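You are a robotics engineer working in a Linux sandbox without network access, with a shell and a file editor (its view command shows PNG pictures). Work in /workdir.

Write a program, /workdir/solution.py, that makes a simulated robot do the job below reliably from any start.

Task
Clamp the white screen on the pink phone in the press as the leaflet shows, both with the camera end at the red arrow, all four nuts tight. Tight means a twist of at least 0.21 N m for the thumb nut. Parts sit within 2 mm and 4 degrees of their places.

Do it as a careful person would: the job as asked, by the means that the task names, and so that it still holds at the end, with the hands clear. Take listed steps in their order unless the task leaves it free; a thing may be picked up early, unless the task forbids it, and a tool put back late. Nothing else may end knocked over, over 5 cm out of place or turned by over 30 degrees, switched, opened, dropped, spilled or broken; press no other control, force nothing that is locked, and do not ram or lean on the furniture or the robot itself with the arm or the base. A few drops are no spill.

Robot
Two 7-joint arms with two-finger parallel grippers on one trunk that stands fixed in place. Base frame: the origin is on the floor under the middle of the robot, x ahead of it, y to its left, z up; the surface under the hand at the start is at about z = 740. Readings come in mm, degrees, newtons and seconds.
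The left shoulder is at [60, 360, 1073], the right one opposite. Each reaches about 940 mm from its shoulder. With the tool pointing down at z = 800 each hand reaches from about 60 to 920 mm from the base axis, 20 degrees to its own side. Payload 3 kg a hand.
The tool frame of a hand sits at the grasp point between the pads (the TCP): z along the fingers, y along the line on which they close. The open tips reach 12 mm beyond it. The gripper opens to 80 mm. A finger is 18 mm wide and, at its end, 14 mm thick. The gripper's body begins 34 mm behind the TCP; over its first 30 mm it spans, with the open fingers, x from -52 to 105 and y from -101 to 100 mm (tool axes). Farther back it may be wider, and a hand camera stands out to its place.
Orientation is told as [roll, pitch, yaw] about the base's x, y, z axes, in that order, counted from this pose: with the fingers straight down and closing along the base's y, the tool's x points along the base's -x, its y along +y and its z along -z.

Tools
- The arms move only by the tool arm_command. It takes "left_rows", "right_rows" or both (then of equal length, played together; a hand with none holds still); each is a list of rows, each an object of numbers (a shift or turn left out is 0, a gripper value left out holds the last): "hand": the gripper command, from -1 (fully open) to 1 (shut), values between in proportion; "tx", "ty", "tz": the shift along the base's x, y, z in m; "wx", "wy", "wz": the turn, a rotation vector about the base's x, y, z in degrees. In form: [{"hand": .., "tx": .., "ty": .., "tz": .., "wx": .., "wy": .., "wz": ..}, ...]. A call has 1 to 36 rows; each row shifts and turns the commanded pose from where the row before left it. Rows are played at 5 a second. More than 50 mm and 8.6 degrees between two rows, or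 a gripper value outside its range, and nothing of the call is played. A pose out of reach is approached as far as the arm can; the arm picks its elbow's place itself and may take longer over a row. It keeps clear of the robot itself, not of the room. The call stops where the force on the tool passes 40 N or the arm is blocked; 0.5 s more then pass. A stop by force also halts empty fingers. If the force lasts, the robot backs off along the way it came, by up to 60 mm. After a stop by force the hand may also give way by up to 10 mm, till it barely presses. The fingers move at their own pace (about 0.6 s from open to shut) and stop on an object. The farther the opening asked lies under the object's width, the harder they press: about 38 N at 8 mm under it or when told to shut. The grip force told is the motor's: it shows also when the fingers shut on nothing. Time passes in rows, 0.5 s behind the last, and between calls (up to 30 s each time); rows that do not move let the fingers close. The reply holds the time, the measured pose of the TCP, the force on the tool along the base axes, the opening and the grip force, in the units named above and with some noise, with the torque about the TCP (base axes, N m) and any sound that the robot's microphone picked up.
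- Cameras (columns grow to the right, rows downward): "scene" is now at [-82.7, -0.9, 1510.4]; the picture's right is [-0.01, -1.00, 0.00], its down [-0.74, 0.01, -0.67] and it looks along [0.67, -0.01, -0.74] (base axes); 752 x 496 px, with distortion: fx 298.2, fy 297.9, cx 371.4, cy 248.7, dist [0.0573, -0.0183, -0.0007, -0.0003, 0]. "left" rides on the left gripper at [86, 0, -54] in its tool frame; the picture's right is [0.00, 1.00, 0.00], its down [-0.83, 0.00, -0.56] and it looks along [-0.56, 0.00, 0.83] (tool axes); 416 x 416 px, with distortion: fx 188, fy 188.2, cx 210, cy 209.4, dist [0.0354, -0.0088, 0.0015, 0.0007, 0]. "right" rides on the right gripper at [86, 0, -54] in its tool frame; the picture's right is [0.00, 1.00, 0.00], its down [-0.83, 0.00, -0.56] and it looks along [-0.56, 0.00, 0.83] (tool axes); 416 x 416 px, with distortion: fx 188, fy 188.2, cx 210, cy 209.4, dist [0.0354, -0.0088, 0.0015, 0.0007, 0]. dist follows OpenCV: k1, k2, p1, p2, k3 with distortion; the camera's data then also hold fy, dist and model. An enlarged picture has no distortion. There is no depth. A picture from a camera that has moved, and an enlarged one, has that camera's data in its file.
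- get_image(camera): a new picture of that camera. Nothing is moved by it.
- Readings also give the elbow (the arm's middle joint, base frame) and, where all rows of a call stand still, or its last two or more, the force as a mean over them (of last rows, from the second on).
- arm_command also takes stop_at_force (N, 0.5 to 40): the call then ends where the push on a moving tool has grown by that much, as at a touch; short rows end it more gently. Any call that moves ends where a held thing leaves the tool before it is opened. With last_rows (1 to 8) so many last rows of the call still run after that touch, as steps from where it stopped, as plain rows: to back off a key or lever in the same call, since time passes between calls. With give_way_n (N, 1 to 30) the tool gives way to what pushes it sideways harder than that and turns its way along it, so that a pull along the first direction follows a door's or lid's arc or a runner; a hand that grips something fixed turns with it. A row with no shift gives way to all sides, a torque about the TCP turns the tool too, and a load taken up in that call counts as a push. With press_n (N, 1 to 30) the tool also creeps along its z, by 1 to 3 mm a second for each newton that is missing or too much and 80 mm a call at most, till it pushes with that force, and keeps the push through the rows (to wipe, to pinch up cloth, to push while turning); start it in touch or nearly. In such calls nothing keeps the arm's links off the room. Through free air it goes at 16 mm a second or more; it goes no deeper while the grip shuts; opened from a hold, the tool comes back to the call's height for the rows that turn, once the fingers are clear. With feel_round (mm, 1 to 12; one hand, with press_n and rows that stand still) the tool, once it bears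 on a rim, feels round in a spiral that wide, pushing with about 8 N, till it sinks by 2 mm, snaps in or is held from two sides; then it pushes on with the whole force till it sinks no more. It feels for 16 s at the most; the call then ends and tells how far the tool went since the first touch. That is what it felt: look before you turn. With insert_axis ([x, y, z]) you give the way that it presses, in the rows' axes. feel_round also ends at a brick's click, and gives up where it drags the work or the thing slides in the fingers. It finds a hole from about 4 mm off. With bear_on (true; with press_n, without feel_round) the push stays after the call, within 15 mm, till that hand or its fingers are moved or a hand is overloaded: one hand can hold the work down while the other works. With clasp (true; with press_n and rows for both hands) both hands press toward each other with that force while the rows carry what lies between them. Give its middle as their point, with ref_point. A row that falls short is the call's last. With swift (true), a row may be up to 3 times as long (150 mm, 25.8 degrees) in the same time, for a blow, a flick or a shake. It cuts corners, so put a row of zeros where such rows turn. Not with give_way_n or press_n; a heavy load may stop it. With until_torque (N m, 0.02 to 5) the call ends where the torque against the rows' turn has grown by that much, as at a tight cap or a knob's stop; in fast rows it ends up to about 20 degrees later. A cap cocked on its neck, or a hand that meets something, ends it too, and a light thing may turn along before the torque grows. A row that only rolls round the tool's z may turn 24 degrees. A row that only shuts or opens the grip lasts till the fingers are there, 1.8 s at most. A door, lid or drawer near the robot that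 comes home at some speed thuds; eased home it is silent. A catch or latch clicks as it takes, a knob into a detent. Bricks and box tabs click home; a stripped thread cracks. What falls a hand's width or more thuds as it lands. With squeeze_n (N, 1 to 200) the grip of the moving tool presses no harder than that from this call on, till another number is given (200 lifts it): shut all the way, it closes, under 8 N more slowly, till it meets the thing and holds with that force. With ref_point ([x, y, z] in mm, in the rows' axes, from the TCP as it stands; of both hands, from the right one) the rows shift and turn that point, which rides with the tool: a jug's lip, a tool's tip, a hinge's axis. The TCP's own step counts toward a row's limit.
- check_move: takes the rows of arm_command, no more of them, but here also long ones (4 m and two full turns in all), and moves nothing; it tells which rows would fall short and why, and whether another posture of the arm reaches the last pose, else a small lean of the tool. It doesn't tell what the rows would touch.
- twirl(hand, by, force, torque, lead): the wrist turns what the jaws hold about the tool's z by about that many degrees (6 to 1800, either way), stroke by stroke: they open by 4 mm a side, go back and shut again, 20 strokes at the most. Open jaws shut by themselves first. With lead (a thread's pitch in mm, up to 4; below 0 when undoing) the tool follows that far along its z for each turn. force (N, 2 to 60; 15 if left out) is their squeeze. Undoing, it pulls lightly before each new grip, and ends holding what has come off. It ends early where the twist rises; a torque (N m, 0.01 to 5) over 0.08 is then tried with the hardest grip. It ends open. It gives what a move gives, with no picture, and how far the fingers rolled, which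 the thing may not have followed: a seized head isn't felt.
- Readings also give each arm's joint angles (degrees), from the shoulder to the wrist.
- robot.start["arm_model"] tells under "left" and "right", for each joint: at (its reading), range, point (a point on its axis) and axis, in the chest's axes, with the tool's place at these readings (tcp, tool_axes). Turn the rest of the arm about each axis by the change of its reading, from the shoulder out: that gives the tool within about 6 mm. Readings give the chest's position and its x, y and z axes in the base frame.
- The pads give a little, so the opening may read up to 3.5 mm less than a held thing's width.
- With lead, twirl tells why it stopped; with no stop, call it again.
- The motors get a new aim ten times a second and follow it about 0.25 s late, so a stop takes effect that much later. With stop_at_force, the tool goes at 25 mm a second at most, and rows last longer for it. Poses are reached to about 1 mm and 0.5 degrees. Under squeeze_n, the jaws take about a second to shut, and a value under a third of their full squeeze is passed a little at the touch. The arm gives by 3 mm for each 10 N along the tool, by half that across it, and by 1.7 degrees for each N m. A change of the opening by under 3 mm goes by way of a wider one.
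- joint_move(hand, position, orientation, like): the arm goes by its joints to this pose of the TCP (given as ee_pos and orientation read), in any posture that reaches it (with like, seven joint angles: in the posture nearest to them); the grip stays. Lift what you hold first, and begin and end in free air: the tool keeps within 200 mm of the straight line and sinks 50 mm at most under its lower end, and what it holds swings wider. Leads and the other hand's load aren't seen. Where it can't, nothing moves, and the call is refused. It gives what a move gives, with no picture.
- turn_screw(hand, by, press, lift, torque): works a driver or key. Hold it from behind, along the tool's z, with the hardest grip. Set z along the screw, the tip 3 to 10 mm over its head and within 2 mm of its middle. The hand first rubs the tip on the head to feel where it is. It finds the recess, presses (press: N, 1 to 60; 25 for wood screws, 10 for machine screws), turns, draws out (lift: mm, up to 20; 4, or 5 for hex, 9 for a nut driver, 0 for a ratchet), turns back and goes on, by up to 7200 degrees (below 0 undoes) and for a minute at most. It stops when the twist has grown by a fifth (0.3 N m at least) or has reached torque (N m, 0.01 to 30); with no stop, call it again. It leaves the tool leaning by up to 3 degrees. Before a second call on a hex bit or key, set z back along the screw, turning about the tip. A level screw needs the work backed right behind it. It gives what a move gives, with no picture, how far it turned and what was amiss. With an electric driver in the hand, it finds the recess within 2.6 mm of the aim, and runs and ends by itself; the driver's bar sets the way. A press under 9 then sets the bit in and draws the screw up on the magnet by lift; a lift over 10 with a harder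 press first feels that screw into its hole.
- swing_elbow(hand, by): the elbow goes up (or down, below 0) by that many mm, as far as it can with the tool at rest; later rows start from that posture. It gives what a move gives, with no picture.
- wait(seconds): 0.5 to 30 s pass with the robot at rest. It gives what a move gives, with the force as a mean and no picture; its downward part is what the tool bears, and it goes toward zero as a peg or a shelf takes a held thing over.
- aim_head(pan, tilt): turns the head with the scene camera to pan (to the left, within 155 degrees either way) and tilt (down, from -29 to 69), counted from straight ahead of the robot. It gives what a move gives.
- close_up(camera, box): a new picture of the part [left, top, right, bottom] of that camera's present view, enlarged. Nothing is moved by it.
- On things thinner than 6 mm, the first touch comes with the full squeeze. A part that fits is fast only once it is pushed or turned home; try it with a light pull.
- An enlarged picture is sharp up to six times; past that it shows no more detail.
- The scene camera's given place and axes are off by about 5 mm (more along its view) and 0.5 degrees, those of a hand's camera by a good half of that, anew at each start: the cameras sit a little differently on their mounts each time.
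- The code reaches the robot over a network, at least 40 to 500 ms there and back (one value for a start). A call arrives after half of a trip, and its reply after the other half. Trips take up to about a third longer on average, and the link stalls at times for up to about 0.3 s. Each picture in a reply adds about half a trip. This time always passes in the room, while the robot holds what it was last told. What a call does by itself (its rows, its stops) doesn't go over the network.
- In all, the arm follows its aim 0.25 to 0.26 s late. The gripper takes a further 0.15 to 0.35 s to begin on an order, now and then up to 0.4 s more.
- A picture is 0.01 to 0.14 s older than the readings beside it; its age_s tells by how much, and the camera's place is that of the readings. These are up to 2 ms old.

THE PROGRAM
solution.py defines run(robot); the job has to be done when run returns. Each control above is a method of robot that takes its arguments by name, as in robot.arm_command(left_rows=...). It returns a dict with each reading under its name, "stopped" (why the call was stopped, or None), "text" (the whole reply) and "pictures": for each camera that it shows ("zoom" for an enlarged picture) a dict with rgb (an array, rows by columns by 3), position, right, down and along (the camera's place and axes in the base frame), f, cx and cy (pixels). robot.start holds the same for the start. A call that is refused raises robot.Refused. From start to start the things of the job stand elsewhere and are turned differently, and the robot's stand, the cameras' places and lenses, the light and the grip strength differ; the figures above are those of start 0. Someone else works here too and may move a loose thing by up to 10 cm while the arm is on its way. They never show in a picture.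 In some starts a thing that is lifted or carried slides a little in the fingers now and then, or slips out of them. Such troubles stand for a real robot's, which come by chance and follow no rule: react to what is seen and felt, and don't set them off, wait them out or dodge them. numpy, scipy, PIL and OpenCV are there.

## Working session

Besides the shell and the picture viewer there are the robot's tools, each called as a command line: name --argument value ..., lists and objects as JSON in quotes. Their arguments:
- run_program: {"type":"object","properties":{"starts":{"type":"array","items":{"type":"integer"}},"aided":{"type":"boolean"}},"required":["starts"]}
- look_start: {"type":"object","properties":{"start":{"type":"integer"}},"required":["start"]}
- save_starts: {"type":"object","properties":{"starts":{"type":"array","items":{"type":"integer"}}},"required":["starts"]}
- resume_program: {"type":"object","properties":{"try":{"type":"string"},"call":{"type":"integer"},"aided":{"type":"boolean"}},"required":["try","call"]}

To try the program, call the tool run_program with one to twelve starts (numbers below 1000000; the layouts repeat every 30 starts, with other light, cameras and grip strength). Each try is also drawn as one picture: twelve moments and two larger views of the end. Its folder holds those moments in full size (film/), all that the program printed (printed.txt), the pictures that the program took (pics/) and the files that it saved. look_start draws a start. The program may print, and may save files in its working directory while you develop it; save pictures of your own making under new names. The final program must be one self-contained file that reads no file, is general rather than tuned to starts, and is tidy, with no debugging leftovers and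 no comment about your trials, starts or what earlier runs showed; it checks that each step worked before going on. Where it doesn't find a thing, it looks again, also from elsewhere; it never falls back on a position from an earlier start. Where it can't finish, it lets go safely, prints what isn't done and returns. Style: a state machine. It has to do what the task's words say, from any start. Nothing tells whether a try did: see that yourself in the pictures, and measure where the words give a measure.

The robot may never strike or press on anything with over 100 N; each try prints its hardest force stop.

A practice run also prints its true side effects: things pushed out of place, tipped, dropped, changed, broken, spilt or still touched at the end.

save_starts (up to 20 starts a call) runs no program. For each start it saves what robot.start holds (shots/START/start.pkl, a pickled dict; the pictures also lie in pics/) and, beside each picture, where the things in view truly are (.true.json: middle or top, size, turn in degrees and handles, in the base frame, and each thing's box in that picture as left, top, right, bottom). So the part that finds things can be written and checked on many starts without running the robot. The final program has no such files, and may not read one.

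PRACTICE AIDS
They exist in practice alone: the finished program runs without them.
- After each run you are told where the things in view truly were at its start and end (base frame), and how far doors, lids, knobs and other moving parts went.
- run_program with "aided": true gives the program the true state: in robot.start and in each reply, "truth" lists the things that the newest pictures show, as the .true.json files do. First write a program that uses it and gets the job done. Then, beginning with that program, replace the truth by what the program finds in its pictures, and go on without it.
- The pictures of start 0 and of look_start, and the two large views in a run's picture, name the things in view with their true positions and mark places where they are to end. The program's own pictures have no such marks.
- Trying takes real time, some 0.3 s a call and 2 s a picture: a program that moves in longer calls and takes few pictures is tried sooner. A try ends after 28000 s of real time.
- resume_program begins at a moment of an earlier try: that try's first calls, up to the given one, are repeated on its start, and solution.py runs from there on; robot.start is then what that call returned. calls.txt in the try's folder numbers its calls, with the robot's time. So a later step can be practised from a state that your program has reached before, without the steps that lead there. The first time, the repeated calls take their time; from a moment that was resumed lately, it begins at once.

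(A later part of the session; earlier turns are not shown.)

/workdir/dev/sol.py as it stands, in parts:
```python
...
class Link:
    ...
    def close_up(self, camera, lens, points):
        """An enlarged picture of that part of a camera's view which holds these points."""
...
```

View /tmp/m.png

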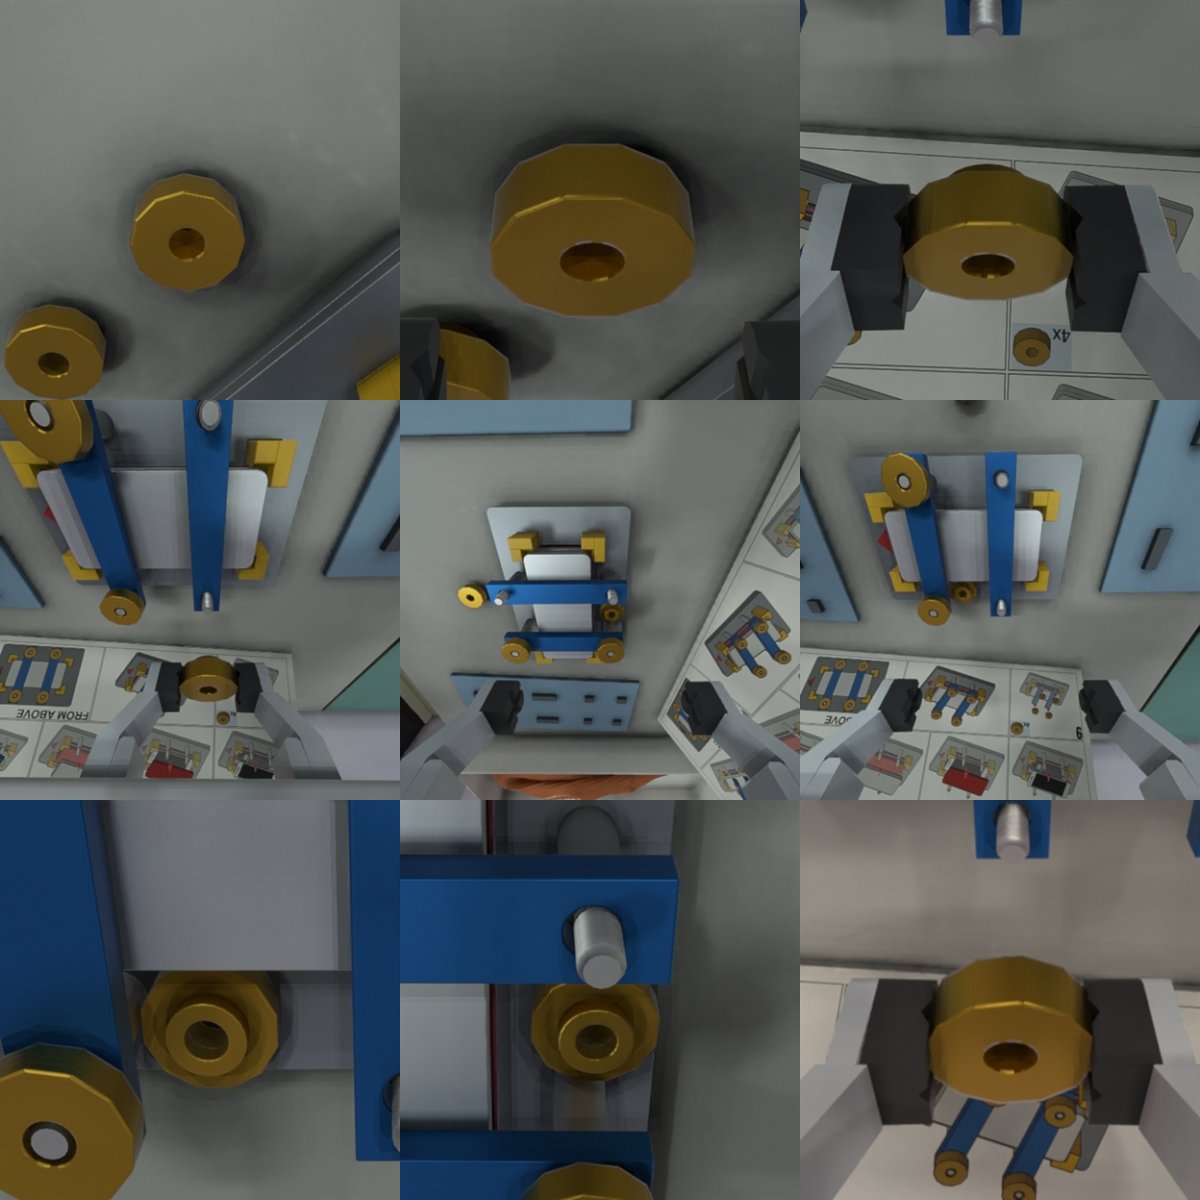

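```bash
cd /workdir; sed -n 1,30p dev/t_tray.py; grep -n "def measure_in_hand" -A32 dev/p2_vision.py; grep -n "def fit_pose" -A50 dev/p2_vision.py; grep -n "thumb nut" dev/p1_geometry.py; grep -n "def freedoms" -A14 dev/p2_vision.py
```

```text
import json,glob,sys
from tv import *
def load(f):
    d=json.load(open(f[:-4]+'.json')); d['rgb']=cv2.imread(f)[...,::-1].copy(); return d
def rect(v,z,x0,x1,y0,y1,k=1.0):
    xs=np.arange(x1,x0,-1/k); ys=np.arange(y1,y0,-1/k)
    g=np.stack(np.meshgrid(xs,ys,[z],indexing='ij'),-1)[:,:,0]
    p=v.project(g).astype(np.float32)
    return cv2.remap(v.rgb,p[...,0],p[...,1],cv2.INTER_LINEAR).clip(0,255).astype(np.uint8)
if __name__=='__main__':
    R='/workdir/runs/034_start23/pics/'
    o=[]
    for f in ('000_scene','000_right','036_zoom','120_zoom','122_zoom'):
        v=View(load(R+f+'.png')); print(f,v.pose.p.round())
        x0,x1,y0,y1=330,950,-580 if '000' in f else -380,-180
        im=rect(v,810,x0,x1,y0,y1,1.2)
        for y in range(y0,y1,20): cv2.line(im,(int((y1-y)*1.2),0),(int((y1-y)*1.2),14 if y%100 else 30),(255,0,0))
        for x in range(340,x1,20): cv2.line(im,(0,int((x1-x)*1.2)),(10 if x%100 else 25,int((x1-x)*1.2)),(255,0,0))
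        o.append(im)
        for z in (800,810,820):
            pr=rect(v,z,450,600,-290,-225,2).mean(axis=(0,2)); i=np.argmax(pr[8:-8]-(pr[:-16]+pr[16:])/2)+8
            print('   z',z,'ridge y',-225-i/2,end='')
        print()
    cv2.imwrite('/tmp/m.png',np.hstack(o)[...,::-1])
658:def measure_in_hand(view, shape, tool, held):
659-    """A held part's pose in the tool's frame: it may have slid along the pads or swung between them."""
660-    fine = freedoms((0, 0.5, 0), (0.5, 0, 0.7), tool.R)
661-    best = fit_pose([view], shape, tool * held, freedoms((4, 0, 2.5), (0, 5, 0), tool.R), fine)
662-    for swing in (0, 25, -25, 50, -50):
663-        if swing == 0 or best[1] < 0.5:
664-            guess = tool * twisted(held, 8 * Z, np.append(5 * Z, swing * Y))
665-            fit = fit_pose([view], shape, guess, freedoms((6, 0, 6), (0, 15, 0), tool.R), fine)
666-            best = fit if fit[1] > best[1] + 0.03 else best
667-    return tool.inverse() * best[0], best[1]
668-
186:def fit_pose(views, shape, pose, wide, fine=None):
187-    """Searches within the wide freedoms, then refines with the fine ones added."""
188-    pose = search_pose(views, shape, pose, wide)
189-    pose = search_pose(views, shape, pose, 0.25 * wide)
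190-    return refine_pose(views, shape, pose, wide if fine is None else np.vstack([wide, fine]))
191-
192-
193-def on_table(shift, yaw):
194-    return freedoms((shift, shift, 0), (0, 0, yaw))
195-
196-
197-# --------------------------------------------------------------------------- finding things
198-
199-HALF_TURN = Pose.level(0, 0, 0, 180)
200-DISC_FLIP = Pose((0, 0, 19), turn(X * 180))
201-FLAT_BONUS = 0.15
202-
203-# The turns after which a part looks much the same, though it would not fit its seat.
204-LOOKALIKES = {
205-    "corner stop": [Pose.level(0, 0, 0, yaw) for yaw in (90, 180, 270)],
206-    "thumb nut": [DISC_FLIP, DISC_FLIP.at_height(14)],
207-}
208-
209-
210-@dataclass(eq=False)
211-class Part:
212-    """A part of the kit at a pose, with the share of its edges that a picture confirmed."""
213-    name: str
214-    pose: Pose
215-    quality: float = 0.0
216-
217-    @property
218-    def shape(self):
219-        return SHAPES[self.name]
220-
221-    @property
222-    def middle(self):
223-        return self.pose * self.shape.middle
224-
225-    @property
226-    def heights(self):
227-        return (self.pose * self.shape.corners)[:, 2]
228-
229-    @property
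230-    def toppled(self):
231-        return self.pose.tilt > 45
232-
233-    def gap_to(self, other):
234-        return float(np.linalg.norm((self.middle - other.middle)[:2]))
235-
236-    def is_among(self, parts):
243:    "thumb nut": thumb_nut(),
246:SMALL_PARTS = ("corner stop", "thumb nut")
139:def freedoms(shift=(0, 0, 0), rotation=(0, 0, 0), axes=np.eye(3)):
140-    """The twists by which a pose may be wrong: so many mm along, and degrees about, three axes."""
141-    rows = [np.append(axes[:, i] * size, np.zeros(3)) for i, size in enumerate(shift) if size]
142-    rows += [np.append(np.zeros(3), axes[:, i] * size) for i, size in enumerate(rotation) if size]
143-    return np.array(rows)
144-
145-
146-def search_pose(views, shape, pose, free):
147-    """The pose within three freedoms at which the shape's edges lie on most edges in the views."""
148-    pivot = pose * shape.middle
149-    steps = np.linspace(-1, 1, 21)
150-    grid = np.array(list(itertools.product(steps, repeat=len(free))), np.float32)
151-    sizes = np.linalg.norm(free[:, :3], axis=1) + np.radians(np.linalg.norm(free[:, 3:], axis=1)) * shape.radius
152-    votes = -0.5 * (grid ** 2).sum(axis=1)
153-    for view in views:
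```

```bash
cd /workdir; grep -n "def thumb_nut" -A16 dev/p1_geometry.py; grep -n "POST_HEIGHT\|^POSTS" dev/p1_geometry.py; cat > solution.py <<'E'
def show(r):
    print({k:r[k] for k in ('t','left_ee_pos','left_orientation','left_force','left_ft_torque','left_width','left_grasp_force') if k in r}, r.get('stopped'))
    for t in r.get('truth') or []:
        if 'nut' in str(t.get('name')) or 'press' == str(t.get('name'))[-5:]: print('   ',{k:v for k,v in t.items() if k not in('box','handles')})
def run(robot):
    show(robot.start); print(robot.start['text'][-600:])
    r=robot.get_image(camera='left'); show(r)
    robot.close_up(camera='left',box=[150,230,270,350])
E
```

```text
222:def thumb_nut():
223-    """A twelve-sided disc on a collar."""
224-    return Shape([prism(circle(13.8, phase=15), 5, 14), prism(circle(8, phase=15), 0, 5)], spacing=1.2, yellow=True)
225-
226-
227-def press_shape(empty_sockets, outline=True):
228-    edges = [edge for x, y in empty_sockets for edge in drawn(rectangle(10.25, 10.25, x, y), 0)]
229-    if outline:
230-        edges += [edge for edge in long_edges(PRESS_SLAB) if edge[0][2] == 0] + drawn(ARROW, 0)
231-    return Shape([PRESS_SLAB] + POST_SOLIDS, edges)
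232-
233-
234-# The parts: origin in the middle of the underside, x towards the camera end.
235-SHAPES = {
236-    "corner stop": corner_stop(),
237-    "black pad": slab(29, 5, 6),
238-    "phone": slab(29, 8, 7, [rectangle(33, 17.9, -12, -6.1), rectangle(16, 16.9, 40.6, -7.1)]),
195:POSTS = [(30.0 * sx, 48.0 * sy) for sx, sy in SIGNS]
196:POST_HEIGHT = 55.0
200:               for radius, height in ((5.5, 30), (4.0, POST_HEIGHT))]
```

resume_program --try "039_start28" --call 404 --aided true

```text
start 28: the program ran to its end; ended at 800 s after 2 calls; force stops 0; side effects: sp nut1 is still touched; picture: runs/040_start28/film.png
truly, at the start (base frame, mm): corner stop middle [725.0, -15.0, 755.0], turned 112.0 degrees; corner stop middle [428.0, -50.0, 755.0], turned 114.0 degrees; corner stop middle [479.0, -136.0, 755.0], turned 34.0 degrees; corner stop middle [401.0, 0.0, 755.0], turned 56.0 degrees; black rubber pad middle [424.0, 147.0, 757.0], turned -89.0 degrees; pink phone body middle [524.0, 148.0, 759.0], turned -89.0 degrees; white phone screen middle [624.0, 150.0, 756.0], turned -89.0 degrees; red rubber pad middle [463.0, -284.0, 757.0], turned -93.0 degrees; pressure plate middle [558.0, -290.0, 760.0], turned -93.0 degrees; clamp bar middle [632.0, -295.0, 760.0], turned -93.0 degrees; clamp bar middle [687.0, -298.0, 760.0], turned -93.0 degrees; thumb nut middle [500.0, 36.0, 747.0], turned -97.0 degrees; thumb nut middle [506.0, -13.0, 747.0], turned 164.0 degrees; thumb nut middle [504.0, -67.0, 747.0], turned -75.0 degrees; thumb nut middle [425.0, -105.0, 747.0], turned -87.0 degrees; phone parts board middle [524.0, 148.0, 747.0], turned -89.0 degrees
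truly, at the end (base frame, mm): corner stop middle [645.0, -6.0, 764.0], turned 0.0 degrees; corner stop middle [584.0, -134.0, 764.0], turned 179.0 degrees; corner stop middle [583.0, -6.0, 764.0], turned 90.0 degrees; corner stop middle [646.0, -134.0, 764.0], turned -90.0 degrees; black rubber pad middle [615.0, -70.0, 756.0], turned -90.0 degrees; pink phone body middle [615.0, -70.0, 763.0], turned -90.0 degrees; white phone screen middle [614.0, -70.0, 768.0], turned -90.0 degrees; red rubber pad middle [615.0, -71.0, 772.0], turned -90.0 degrees; pressure plate middle [614.0, -70.0, 779.0], turned 90.0 degrees; clamp bar middle [613.0, -100.0, 790.0], turned 0.0 degrees; clamp bar middle [613.0, -41.0, 790.0], turned 0.0 degrees; thumb nut middle [566.0, -100.0, 802.0], turned 144.0 degrees; thumb nut middle [651.0, -42.0, 811.0], turned -135.0 degrees; thumb nut middle [504.0, -67.0, 747.0], turned -75.0 degrees; thumb nut middle [662.0, -100.0, 802.0], turned -173.0 degrees; press base middle [614.0, -70.0, 775.0], turned -90.0 degrees
{'t': 799.6, 'left_ee_pos': [651.0, -42.2, 818.6], 'left_orientation': [0.0, -7.4, 0.9], 'left_force': [0.2, -0.4, 1.0], 'left_ft_torque': [-0.01, -0.03, 0.0], 'left_width': 27.0, 'left_grasp_force': 33.7} stopped in row 10 (left hand): it sank and bears again, or is held from two sides; the commanded pose is now the measured one
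    {'name': 'thumb nut', 'centre': [566.0, -100.0, 802.0], 'size': [28.0, 28.0, 14.0], 'yaw': 144.0, 'tilt': 0, 'foot_top_z': [795.0, 809.0]}
    {'name': 'thumb nut', 'centre': [651.0, -42.0, 811.0], 'size': [28.0, 28.0, 14.0], 'yaw': -135.0, 'tilt': 1, 'foot_top_z': [804.0, 819.0]}
    {'name': 'thumb nut', 'centre': [504.0, -67.0, 747.0], 'size': [28.0, 28.0, 14.0], 'yaw': -75.0, 'tilt': 0, 'foot_top_z': [740.0, 754.0]}
    {'name': 'thumb nut', 'centre': [662.0, -100.0, 802.0], 'size': [28.0, 28.0, 14.0], 'yaw': -173.0, 'tilt': 0, 'foot_top_z': [795.0, 809.0]}
]
right_mean force: [-0.02, -0.03, 0.04]
right_ft_torque: [-0.01, -0.02, 0.01]
right_width: 36.7
right_grasp_force: 0.0
right_joint angles: [-1.5, -22.0, -12.7, 149.2, -6.2, 52.5, -9.7]
right_elbow: [17.4, -374.9, 1395.8]
left joints allow a turn about the tool's z of: [270.0, -110.0]
the left tool went since the first touch: [-5.3, -1.9, -5.1]
chest position: [0.0, 0.2, 1073.1]
chest axes: [[1.0, 0.0, 0.0], [0.0, 1.0, 0.0], [0.0, 0.0, 1.0]]
head pan, tilt: [-3.8, 49.6]
stopped in row 10 (left hand): it sank and bears again, or is held from two sides; the commanded pose is now the measured one
{} None
    {'name': 'thumb nut', 'centre': [566.0, -100.0, 802.0], 'size': [28.0, 28.0, 14.0], 'yaw': 144.0, 'tilt': 0, 'foot_top_z': [795.0, 809.0]}
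    {'name': 'thumb nut', 'centre': [651.0, -42.0, 811.0], 'size': [28.0, 28.0, 14.0], 'yaw': -135.0, 'tilt': 1, 'foot_top_z': [804.0, 819.0]}
    {'name': 'thumb nut', 'centre': [504.0, -67.0, 747.0], 'size': [28.0, 28.0, 14.0], 'yaw': -75.0, 'tilt': 0, 'foot_top_z': [740.0, 754.0]}
    {'name': 'thumb nut', 'centre': [662.0, -100.0, 802.0], 'size': [28.0, 28.0, 14.0], 'yaw': -173.0, 'tilt': 0, 'foot_top_z': [795.0, 809.0]}
```

```bash
cd /workdir; cp dev_bak6/solution_clean.py solution.py; sed -n 1,196p dev/p2_vision.py; cat dev/tv.py
```

```text
# --------------------------------------------------------------------------- pictures

class View:
    """One picture with the pose of its camera and whatever hides part of it."""

    def __init__(self, picture, pose=None, hidden_by=(), grey=None):
        axes = np.array([picture["right"], picture["down"], picture["along"]], float).T
        self.pose = pose or Pose(picture["position"], Rotation.from_matrix(axes).as_matrix())
        self.hidden_by = list(hidden_by)
        self.rgb = cv2.GaussianBlur(np.asarray(picture["rgb"], np.float32), (0, 0), 0.8)
        self.size = np.array(self.rgb.shape[1::-1])
        self.focal = np.array([picture["f"], picture.get("fy", picture["f"])], float)
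        self.centre = np.array([picture["cx"], picture["cy"]], float)
        self.distortion = np.array(picture.get("dist", np.zeros(5)), float)
        self.grey = self.commonest_grey() if grey is None else grey

    def project(self, points, pose=None):
        local = (pose or self.pose).inverse() * points
        flat = local[..., :2] / np.maximum(local[..., 2:], 1.0)
        if self.distortion.any():
            k1, k2, p1, p2 = self.distortion[:4]
            x, y = flat[..., 0], flat[..., 1]
            r2 = np.minimum(x * x + y * y, 3.0)
            gain = 1 + k1 * r2 + k2 * r2 * r2
            flat = np.stack([x * gain + 2 * p1 * x * y + p2 * (r2 + 2 * x * x),
                             y * gain + 2 * p2 * x * y + p1 * (r2 + 2 * y * y)], axis=-1)
        return self.centre + self.focal * flat

    def on_plane(self, pixel, z):
        matrix = np.array([[self.focal[0], 0, self.centre[0]], [0, self.focal[1], self.centre[1]], [0, 0, 1]])
        flat = cv2.undistortPoints(np.array([[pixel]], float), matrix, self.distortion)[0, 0]
        ray = self.pose.R @ np.append(flat, 1)
        return self.pose.p + ray * (z - self.pose.p[2]) / min(ray[2], -1e-3)

    def pixels_per_mm(self, point):
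        return self.focal[0] / max(1.0, (point - self.pose.p) @ self.pose.R[:, 2])

    def inside(self, pixels, margin=2):
        return ((pixels > margin) & (pixels < self.size - 1 - margin)).all(axis=-1)

    def sees(self, points):
        free = self.inside(self.project(points))
        for solid in self.hidden_by:
            free &= solid.first_hit(self.pose.p, points, grown=1.0) > 1
        return free

    def sample(self, pixels):
        where = [pixels[..., 1], pixels[..., 0]]
        return np.stack([map_coordinates(self.rgb[..., c], where, order=1, mode="nearest")
                         for c in range(3)], axis=-1)

    def colours(self, points):
        """The colours of those of the points that are in sight."""
        return self.sample(self.project(points[self.sees(points)]))

    def commonest_grey(self):
        """The colour of neutral grey in this picture, taken from the table and the press."""
        pixels = self.rgb[::4, ::4].reshape(-1, 3) + 1
        spread = np.ptp(pixels, axis=1) / pixels.max(axis=1)
        plain = pixels[(spread <= max(0.25, np.quantile(spread, 0.1))) & (pixels.min(axis=1) > 50)]
        return np.median(plain if len(plain) else pixels, axis=0)


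def yellowness(rgb):
    return 0.4 * rgb[..., 0] + 0.6 * rgb[..., 1] - rgb[..., 2]


def patch(x_range, y_range, z, step=1.0):
    x, y = np.meshgrid(np.arange(x_range[0], x_range[1] + 1e-6, step),
                       np.arange(y_range[0], y_range[1] + 1e-6, step))
    return np.stack([x, y, np.full_like(x, z)], axis=-1).reshape(-1, 3).astype(float)


# --------------------------------------------------------------------------- fitting shapes

class EdgeProbe:
    """Short lines across the edges of a shape, where a view would show them at a pose."""

    STEP = 0.5

    def __init__(self, view, shape, pose, reach_mm):
        self.view = view
        self.tolerance = 0.7 if shape.yellow else 0.45
        eye = pose.inverse() * view.pose.p
        sight = unit(eye - shape.points)
        facing_a, facing_b = ((sight * face).sum(axis=1) > 0.02 for face in (shape.face_a, shape.face_b))
        outward = unit(np.cross(shape.tangents, sight))
        outward *= np.where((outward * (shape.face_a + shape.face_b)).sum(axis=1) < 0, -1, 1)[:, None]
        usable = (facing_a ^ facing_b) if shape.yellow else (facing_a | facing_b)
        for solid in shape.solids:
            if shape.yellow:
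                usable &= np.isinf(solid.first_hit(eye, shape.points + 0.4 * outward))
            else:
                usable &= solid.first_hit(eye, shape.points, grown=0.3) > 0.97
        usable &= view.sees(pose * shape.points)
        self.points = shape.points[usable]
        self.lengthwise = np.abs(shape.tangents[usable, 0]) > 0.7
        self.pixels = view.project(pose * self.points)
        along = unit(view.project(pose * (self.points + 0.2 * shape.tangents[usable])) - self.pixels)
        across = view.project(pose * (self.points + 0.2 * outward[usable])) - self.pixels
        self.normals = unit(across - along * (across * along).sum(axis=1, keepdims=True))
        self.scale = view.pixels_per_mm(pose * shape.middle)
        self.half = int(max(2.0, max(reach_mm, 1.1 * self.tolerance) * self.scale) / self.STEP) + 1
        offsets = np.arange(-self.half - 2, self.half + 3) * self.STEP
        lines = self.pixels[:, None] + offsets[:, None] * self.normals[:, None]
        colour = np.mean([view.sample(lines + k * along[:, None]) for k in (-1.2, 0, 1.2)], axis=0)
        inner, outer = colour[:, :-4], colour[:, 4:]
        step = yellowness(inner - outer).clip(0) if shape.yellow else np.linalg.norm(inner - outer, axis=2)
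        self.strength = step / (0.05 * (inner + outer).mean(axis=2) + 5)

    def shift(self, pose, camera=None):
        """How far, in pixels, each point lies along its line when the shape is at this pose."""
        return ((self.view.project(pose * self.points, camera) - self.pixels) * self.normals).sum(axis=1)

    def find(self):
        """Notes where each line crosses its best edge, and whether there is one."""
        offsets = np.arange(-self.half, self.half + 1)
        weighted = self.strength * np.exp(-0.7 * (offsets / self.half) ** 2)
        best = np.clip(weighted.argmax(axis=1), 1, 2 * self.half - 1)
        before, peak, after = (self.strength[np.arange(len(best)), best + k] for k in (-1, 0, 1))
        fraction = np.clip(0.5 * (before - after) / np.minimum(before - 2 * peak + after, -1e-6), -1, 1)
        self.found = (best - self.half + fraction) * self.STEP
        self.good = (peak > 0.6) & (peak >= np.maximum(before, after) * 0.97)
        return self

    def errors(self, pose, camera=None):
        return ((self.shift(pose, camera) - self.found) / self.scale)[self.good]

    def agrees(self, pose):
        return self.good & (np.abs(self.shift(pose) - self.found) < max(self.tolerance * self.scale, 1.2))


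def twisted(pose, pivot, twist):
    """The pose shifted by twist[:3] and turned by twist[3:] about the pivot."""
    rotation = turn(twist[3:])
    return Pose(pivot + twist[:3] + rotation @ (pose.p - pivot), rotation @ pose.R)


def freedoms(shift=(0, 0, 0), rotation=(0, 0, 0), axes=np.eye(3)):
    """The twists by which a pose may be wrong: so many mm along, and degrees about, three axes."""
    rows = [np.append(axes[:, i] * size, np.zeros(3)) for i, size in enumerate(shift) if size]
    rows += [np.append(np.zeros(3), axes[:, i] * size) for i, size in enumerate(rotation) if size]
    return np.array(rows)


def search_pose(views, shape, pose, free):
    """The pose within three freedoms at which the shape's edges lie on most edges in the views."""
    pivot = pose * shape.middle
    steps = np.linspace(-1, 1, 21)
    grid = np.array(list(itertools.product(steps, repeat=len(free))), np.float32)
    sizes = np.linalg.norm(free[:, :3], axis=1) + np.radians(np.linalg.norm(free[:, 3:], axis=1)) * shape.radius
    votes = -0.5 * (grid ** 2).sum(axis=1)
    for view in views:
        probe = EdgeProbe(view, shape, pose, sizes.sum())
        if not len(probe.points):
            continue
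        slopes = np.array([probe.shift(twisted(pose, pivot, 0.1 * twist)) * 10 for twist in free], np.float32)
        slack = max(1, round(0.05 * sizes.max() * probe.scale / probe.STEP))
        support = maximum_filter1d(np.tanh(0.6 * probe.strength), 2 * slack + 1, axis=1)
        index = np.clip(np.rint(grid @ slopes / probe.STEP).astype(int) + probe.half, 0, 2 * probe.half)
        votes = votes + support[np.arange(len(support)), index].sum(axis=1)
    return twisted(pose, pivot, grid[votes.argmax()] @ free)


def refine_pose(views, shape, pose, free, reaches=(1.5, 0.8, 0.5)):
    """The nearby pose that fits the edges best, and the share of the edges that agree with it."""
    start, pivot = pose, pose * shape.middle
    amounts = np.zeros(len(free))
    for reach in reaches:
        probes = [EdgeProbe(view, shape, pose, reach).find() for view in views]
        if sum(probe.good.sum() for probe in probes) < 10:
            return pose, 0.0

        def residuals(trial):
            moved = twisted(start, pivot, trial @ free)
            return np.concatenate([probe.errors(moved) for probe in probes] + [0.15 * trial])

        amounts = least_squares(residuals, amounts, loss="soft_l1", f_scale=0.15).x
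        pose = twisted(start, pivot, amounts @ free)
    agreeing = np.concatenate([probe.agrees(pose) for probe in probes])
    lengthwise = np.concatenate([probe.lengthwise for probe in probes])
    shares = [(agreeing[group].sum() + agreeing.mean()) / (group.sum() + 1) for group in (lengthwise, ~lengthwise)]
    return pose, math.sqrt(shares[0] * shares[1])


def fit_pose(views, shape, pose, wide, fine=None):
    """Searches within the wide freedoms, then refines with the fine ones added."""
    pose = search_pose(views, shape, pose, wide)
    pose = search_pose(views, shape, pose, 0.25 * wide)
    return refine_pose(views, shape, pose, wide if fine is None else np.vstack([wide, fine]))


def on_table(shift, yaw):
    return freedoms((shift, shift, 0), (0, 0, yaw))


import sol,geo,re,cv2,numpy as np
from sol import *
def mount(v): return MOUNT*Pose(v[:3],turn(v[3:6]))
def mounts(run):
    M={}
    for l in open(f'/workdir/runs/{run}/printed.txt'):
        m=re.match(r'calib (\w+) \[([^\]]*)\]',l)
        if m: M[m[1]]=mount(np.array(m[2].split(),float))
    return M
def tool(s): return Pose(s['pos'],Rotation.from_euler('xyz',s['ori'],degrees=True).as_matrix()@TOOL_DOWN)
def view(s,M,extra=()):
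    if s['hand']=='scene': return View(s['pic'])
    t=tool(s); return View(s['pic'],t*M[s['hand']],[so.at(t) for so in fingers(round(s['width'] or 80))+PALM]+list(extra))
def draw(im,v,shape,pose,col=(0,255,0),k=1):
    for so in shape.solids:
        for a,b,_,_ in so.edges:
            p=np.rint(((v.project(pose*np.array([a,b]))+.5)*k-.5)*16).astype(int); cv2.line(im,tuple(p[0]),tuple(p[1]),col,1,cv2.LINE_AA,4)
def dots(im,v,shape,pose,k=1):
    pr=EdgeProbe(v,shape,pose,.5).find(); e=np.abs(pr.found)/pr.scale
    for p,g,x in zip(pr.pixels,pr.good,e):
        cv2.circle(im,tuple(np.rint(((p+.5)*k-.5)*16).astype(int)),16,(0,255,0) if g and x<max(.45,1.2/pr.scale) else (255,0,0),-1,cv2.LINE_AA,4)
def big(s,k=2): return cv2.resize(np.ascontiguousarray(s['pic']['rgb']),None,fx=k,fy=k,interpolation=cv2.INTER_CUBIC)
def ps(p): return f"{p.p.round(1)} yaw {p.yaw:.1f} tilt {p.tilt:.1f}"
```

```bash
cd /workdir; sed -n 85,320p dev/p1_geometry.py; cat runs/039_start28/pics/447_zoom.json | head -c 700
```

```text
    """A convex body, given by its corners."""

    def __init__(self, corners):
        self.corners = np.array(corners, float)
        hull = ConvexHull(self.corners)
        self.planes = np.unique(hull.equations.round(6), axis=0)
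        self.edges = []
        for i, neighbours in enumerate(hull.neighbors):
            for j in neighbours:
                one, other = hull.equations[i, :3], hull.equations[j, :3]
                if i < j and one @ other < 0.999:
                    a, b = np.intersect1d(hull.simplices[i], hull.simplices[j])
                    self.edges.append((self.corners[a], self.corners[b], one, other))

    def at(self, pose):
        placed = copy.copy(self)
        normals = self.planes[..., :3] @ pose.R.T
        placed.corners = pose * self.corners
        placed.planes = np.concatenate([normals, self.planes[..., 3:] - normals @ pose.p[:, None]], axis=-1)
        return placed

    def first_hit(self, eye, points, grown=0.0):
        """Where the ray from the eye (0) through each point (1) enters; inf if it misses."""
        start = self.planes[:, :3] @ eye + self.planes[:, 3] - grown
        rate = (points - eye) @ self.planes[:, :3].T
        rate[np.abs(rate) < 1e-9] = 1e-9
        crossing = -start / rate
        enter = np.where(rate < 0, crossing, -np.inf).max(axis=1)
        leave = np.where(rate > 0, crossing, np.inf).min(axis=1)
        return np.where((enter < leave) & (leave > 0), enter, np.inf)


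class Cluster:
    """Several solids, stacked so that their gaps to others can be worked out at once."""

    def __init__(self, solids):
        def stacked(arrays):
            most = max(len(array) for array in arrays)
            return np.array([np.resize(array, (most, array.shape[1])) for array in arrays])

        self.corners = stacked([solid.corners for solid in solids])
        self.planes = stacked([solid.planes for solid in solids])

    at = Solid.at

    def gaps_across_faces(self, other):
        heights = self.planes[..., :3].reshape(-1, 3) @ other.corners.transpose(1, 2, 0)
        return (heights.min(axis=0).reshape(*self.planes.shape[:2], -1) + self.planes[..., 3:]).max(axis=1)

    def clearance(self, other):
        """A lower bound of the gap between two clusters; below 0 if they may overlap."""
        return np.maximum(self.gaps_across_faces(other), other.gaps_across_faces(self).T).min()


def prism(outline, low, high):
    return Solid([(x, y, z) for x, y in outline for z in (low, high)])


def rectangle(half_x, half_y, x=0.0, y=0.0):
    return [(x + sx * half_x, y + sy * half_y) for sx, sy in ((1, 1), (-1, 1), (-1, -1), (1, -1))]


def rounded_rectangle(half_x, half_y, radius):
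    return rectangle(half_x, half_y - radius) + rectangle(half_x - radius, half_y)


def circle(radius, x=0.0, y=0.0, sides=12, phase=0.0):
    angles = np.radians(phase + np.arange(sides) * 360 / sides)
    return list(zip(x + radius * np.cos(angles), y + radius * np.sin(angles)))


def drawn(outline, z, facing=Z):
    """The edges of a figure on a face that looks up or down."""
    corners = [np.array([x, y, z], float) for x, y in outline]
    return [(a, b, facing, facing) for a, b in zip(corners, corners[1:] + corners[:1])]


class Shape:
    """A thing as convex solids, with sample points on the edges that a camera can find."""

    def __init__(self, solids, edges=None, spacing=2.0, yellow=False):
        self.solids, self.yellow = solids, yellow
        self.corners = np.vstack([solid.corners for solid in solids])
        self.low, self.high = self.corners.min(axis=0), self.corners.max(axis=0)
        self.middle = (self.low + self.high) / 2
        self.radius = np.linalg.norm(self.high - self.low) / 2
        if edges is None:
            edges = [edge for solid in solids for edge in solid.edges]
        samples = []
        for a, b, one, other in edges:
            length = np.linalg.norm(b - a)
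            count = max(1, int((length - 2) / spacing))
            for offset in (np.arange(count) - (count - 1) / 2) * spacing:
                samples.append(((a + b) / 2 + offset * unit(b - a), unit(b - a), one, other))
        self.points, self.tangents, self.face_a, self.face_b = np.array(samples).transpose(1, 0, 2)

    def at(self, pose):
        return [solid.at(pose) for solid in self.solids]


# --------------------------------------------------------------------------- the kit

ROUGH_TABLE_Z = 740.0
SIGNS = ((1, 1), (-1, 1), (-1, -1), (1, -1))

# The press: origin in the middle of its top face, x towards the red arrow.
PRESS_THICKNESS = 14.0
SOCKETS = [(64.0 * sx, 31.0 * sy) for sx, sy in SIGNS]
SOCKET_DEPTH = 5.0
STOP_TOP = 26.0
POSTS = [(30.0 * sx, 48.0 * sy) for sx, sy in SIGNS]
POST_HEIGHT = 55.0
ARROW = [(79.5, 12.0), (79.5, -12.0), (92.3, 0.0)]
PRESS_SLAB = prism(rounded_rectangle(95, 65, 6), -PRESS_THICKNESS, 0)
POST_SOLIDS = [prism(circle(radius, x, y), 0, height) for x, y in POSTS
               for radius, height in ((5.5, 30), (4.0, POST_HEIGHT))]


def long_edges(solid):
    """The level edges of a slab, without its rounded corners."""
    return [edge for edge in solid.edges
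            if abs(edge[0][2] - edge[1][2]) < 0.1 and np.linalg.norm(edge[0] - edge[1]) > 12]


def slab(half_width, thickness, radius, marks=()):
    body = prism(rounded_rectangle(62, half_width, radius), 0, thickness)
    return Shape([body], long_edges(body) + [e for mark in marks for e in drawn(mark, thickness)], 2.5)


def corner_stop():
    """A square foot with two walls, on its +x and +y sides, bevelled at the top."""
    profile = ((10, 5), (10, 31), (1, 31), (-1.5, 26), (-1.5, 5))
    wall = np.array([(x, y, z) for x, z in profile for y in (-10, 10)], float)
    foot = prism(rectangle(9.85, 9.85), 0.6, 5)
    return Shape([foot, Solid(wall), Solid(wall[:, [1, 0, 2]])], spacing=1.5, yellow=True)


def thumb_nut():
    """A twelve-sided disc on a collar."""
    return Shape([prism(circle(13.8, phase=15), 5, 14), prism(circle(8, phase=15), 0, 5)], spacing=1.2, yellow=True)


def press_shape(empty_sockets, outline=True):
    edges = [edge for x, y in empty_sockets for edge in drawn(rectangle(10.25, 10.25, x, y), 0)]
    if outline:
        edges += [edge for edge in long_edges(PRESS_SLAB) if edge[0][2] == 0] + drawn(ARROW, 0)
    return Shape([PRESS_SLAB] + POST_SOLIDS, edges)


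# The parts: origin in the middle of the underside, x towards the camera end.
SHAPES = {
    "corner stop": corner_stop(),
    "black pad": slab(29, 5, 6),
    "phone": slab(29, 8, 7, [rectangle(33, 17.9, -12, -6.1), rectangle(16, 16.9, 40.6, -7.1)]),
    "screen": slab(29, 3, 7, [rectangle(48.8, 26, -1, 0)]),
    "red pad": slab(29, 5, 6),
    "pressure plate": slab(29, 10, 6),
    "clamp bar": slab(10, 10, 0.5, [circle(4.8, x) for x in (-48, 48)]),
    "thumb nut": thumb_nut(),
}
LAYERS = ("black pad", "phone", "screen", "red pad", "pressure plate")
SMALL_PARTS = ("corner stop", "thumb nut")
COLLAR_RIM = Shape([prism(circle(8, sides=24), 0, 5)], drawn(circle(8, sides=24), 0, -Z))


def face(middle, ends, half_width, end_start):
    """Coloured fields of a top face: (colour, half length, half width, x and y of the middle)."""
    return [(middle, 20, 0.4 * half_width, 0, 0)] + [
        (ends, (60.5 - end_start) / 2, 0.7 * half_width, sign * (60.5 + end_start) / 2, 0) for sign in (1, -1)]


FACES = {
    "black pad": face("dark", "dark", 29, 52),
    "phone": face("dark", "pink", 29, 57.5),
    "screen": face("dark", "light", 29, 52),
    "red pad": face("red", "red", 29, 52),
    "pressure plate": face("light", "light", 29, 52),
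    "clamp bar": face("blue", "blue", 10, 54),
}

# The flat parts are laid out on risers, on thin boards.
BOARD_THICKNESS = 8.0
RISER_HEIGHT = 15.0

# The tray beside the work: origin in the middle of its underside, x along its length.
TRAY_HALF_SIZE = (274.0, 144.0)
TRAY_HEIGHT = 73.0
TRAY = prism(rectangle(*np.add(TRAY_HALF_SIZE, 4)), 0, TRAY_HEIGHT)

# The leaflet: origin in the middle of its foot, leaning away along x.
LEAFLET_SIZE = (420.0, 300.0)
LEAFLET_LEAN = 30.0
LEAFLET_FOOT = 5.0
LEAFLET_ROWS = (7.9, 95.1, 182.3, 269.5)
LEAFLET_COLUMNS = (-200.6, -100.3, 0.0, 100.3, 200.6)


def on_leaflet(across, up):
    lean = math.radians(LEAFLET_LEAN)
    across, up = np.broadcast_arrays(across, up)
    return np.stack([up * math.sin(lean), across, LEAFLET_FOOT + up * math.cos(lean)], axis=-1).reshape(-1, 3)


LEAFLET_FACE = on_leaflet(np.array([[-0.5], [0.5]]) * LEAFLET_SIZE[0], np.array([0, LEAFLET_SIZE[1]]))
LEAFLET = Solid(np.vstack([LEAFLET_FACE, LEAFLET_FACE * (1, 1, 0)]))


# --------------------------------------------------------------------------- the gripper

TOOL_DOWN = np.diag([-1.0, 1.0, -1.0])
FINGER_TIP = 12.0
MOUNT = Pose((86, 0, -54), np.array([[0, 1, 0], [-0.8271, 0, -0.5621], [-0.5621, 0, 0.8271]]).T)
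PALM = [
    Solid([(x, y, z) for z, half in ((-34, 19), (-100, 32)) for x, y in rectangle(half, 102)]),
    prism(rectangle(13, 18, x=-40), -86, -44),
    prism(circle(90), -310, -100),
]
CAMERA_BODY = prism(rectangle(19, 15, x=87), -90, -36)


@functools.cache
def fingers(opening):
    """Both fingers in the tool's frame, each as its pad and its shank."""
    solids = []
    for side in (1, -1):
        def ring(z, half_x, inner, outer):
            return [(x, side * (opening / 2 + y), z) for x in (-half_x, half_x) for y in (inner, outer)]
        solids.append(Solid(ring(FINGER_TIP, 9, 0, 14) + ring(-7, 9, 0, 15)))
        solids.append(Solid(ring(-7, 9, 6, 15) + ring(-26, 11, 10, 27) + ring(-34, 11, 10, 27)))
    return solids


@functools.cache
def gripper(opening):
    return Cluster(fingers(opening) + PALM + [CAMERA_BODY])

{"position": [571.1, -40.1, 906.1], "right": [-0.002, 1.0, 0.0044], "down": [0.7545, -0.0014, 0.6563], "along": [0.6563, 0.0046, -0.7545], "f": 194.9, "cx": 211.7, "cy": 211.7, "age_s": 0.048}
```

```bash
cd /workdir; nproc; ls -d runs/03[3-9]*; grep -h "^# press" runs/03[0-8]*/printed.txt | python3 -c "
import sys,re,numpy as np
r=[]
for l in sys.stdin:
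    m=re.match(r'# press \[([^\]]*)\] yaw (\S+) tilt \S+ q(\S+)',l)
    p=np.array(m[1].split(),float); r.append((np.hypot(p[0],p[1]),float(m[2]),float(m[3])))
r=np.array(r); print(len(r)); print(np.percentile(r[:,0],[50,90,99,100])); print(np.percentile(r[:,2],[0,1,5,10,50])); print(r[r[:,0]>1.2].round(2))
"; grep -c "press is not" runs/03*/printed.txt | grep -v ":0"; cat runs/039_start29/printed.txt runs/039_start83/printed.txt runs/039_start35/printed.txt runs/034_start25/printed.txt; ls runs/039_start28/film; sed -n 1,84p dev/p1_geometry.py | grep -n "def \|class "
```

```text
2
runs/033_start18
runs/033_start19
runs/033_start20
runs/033_start21
runs/034_start22
runs/034_start23
runs/034_start24
runs/034_start25
runs/034_start26
runs/034_start27
runs/035_start1
runs/035_start18
runs/035_start22
runs/035_start23
runs/035_start25
runs/035_start5
runs/036_start26
runs/036_start53
runs/037_start26
runs/038_start21
runs/038_start27
runs/039_start28
runs/039_start29
runs/039_start35
runs/039_start36
runs/039_start37
runs/039_start83
273
[0.41231056 1.14017543 1.58048293 2.28035085]
[0.61   0.6516 0.716  0.75   0.9   ]
[[ 1.2  -0.2   0.7 ]
 [ 1.43 -0.8   0.82]
 [ 1.43  0.9   0.83]
 [ 1.2  -0.    0.79]
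 [ 1.56 -0.1   0.96]
 [ 1.22  0.    0.76]
 [ 1.22 -0.1   0.72]
 [ 1.39  0.    0.91]
 [ 1.22  0.2   0.8 ]
 [ 1.26 -0.1   0.62]
 [ 1.4  -0.2   0.85]
 [ 1.77  0.1   0.87]
 [ 1.63 -0.2   0.85]
 [ 1.28 -0.1   0.94]
 [ 2.28 -0.1   0.91]
 [ 1.39  0.2   1.  ]
 [ 1.22 -0.3   0.93]
 [ 1.44 -0.3   0.8 ]
 [ 1.5  -0.2   0.83]
 [ 1.49  0.    0.78]
 [ 1.3  -0.2   0.85]
 [ 1.52  0.2   0.95]
 [ 1.22 -0.2   0.8 ]]
runs/039_start29/printed.txt:1
runs/039_start83/printed.txt:2
Setback in CARRY: the press is not where it was
The screen is clamped; the nuts have stood twists of 0.33, 0.38, 0.39, 0.39 N m.
Setback in GRASP: the fingers did not shut on the corner stop
Setback in GRASP: the left hand was stopped on its way up (stopped in row 8 (left hand): the held thing left the tool; the commanded pose is now the measured one)
Setback in CARRY: the press is not where it was
Setback in TIGHTEN: the press is not where it was
The screen is clamped; the nuts have stood twists of 0.40, 0.44, 0.36, 0.40 N m.
The corner stop did not go in; it is lifted and measured again.
Setback in CHECK_SEAT: the red pad does not sit right
Setback in APPROACH: the thumb nut is not where it was
Setback in RUN_NUT_DOWN: a nut does not run down its post
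The screen is clamped; the nuts have stood twists of 0.32, 0.36, 0.30, 0.33 N m.
The clamp bar did not go in; it is lifted and measured again.
Setback in RUN_NUT_DOWN: a nut does not run down its post
The screen is clamped; the nuts have stood twists of 0.35, 0.46, 0.44, 0.44 N m.
00_0s.png
01_44s.png
02_101s.png
03_156s.png
04_220s.png
05_316s.png
06_486s.png
07_670s.png
08_838s.png
09_979s.png
10_1253s.png
11_1448s.png
27:def turn(rotation_vector):
31:def wrap(angle, period=360.0):
35:def unit(vectors):
39:def angle_between(a, b):
43:class Pose:
46:    def __init__(self, p=(0, 0, 0), R=None):
51:    def level(x, y, z, yaw):
54:    def __mul__(self, other):
59:    def inverse(self):
62:    def moved(self, shift=(0, 0, 0), rotation=(0, 0, 0)):
66:    def at_height(self, z):
69:    def rotation_to(self, other):
72:    def gap_to(self, other):
76:    def yaw(self):
80:    def tilt(self):
84:class Solid:
```

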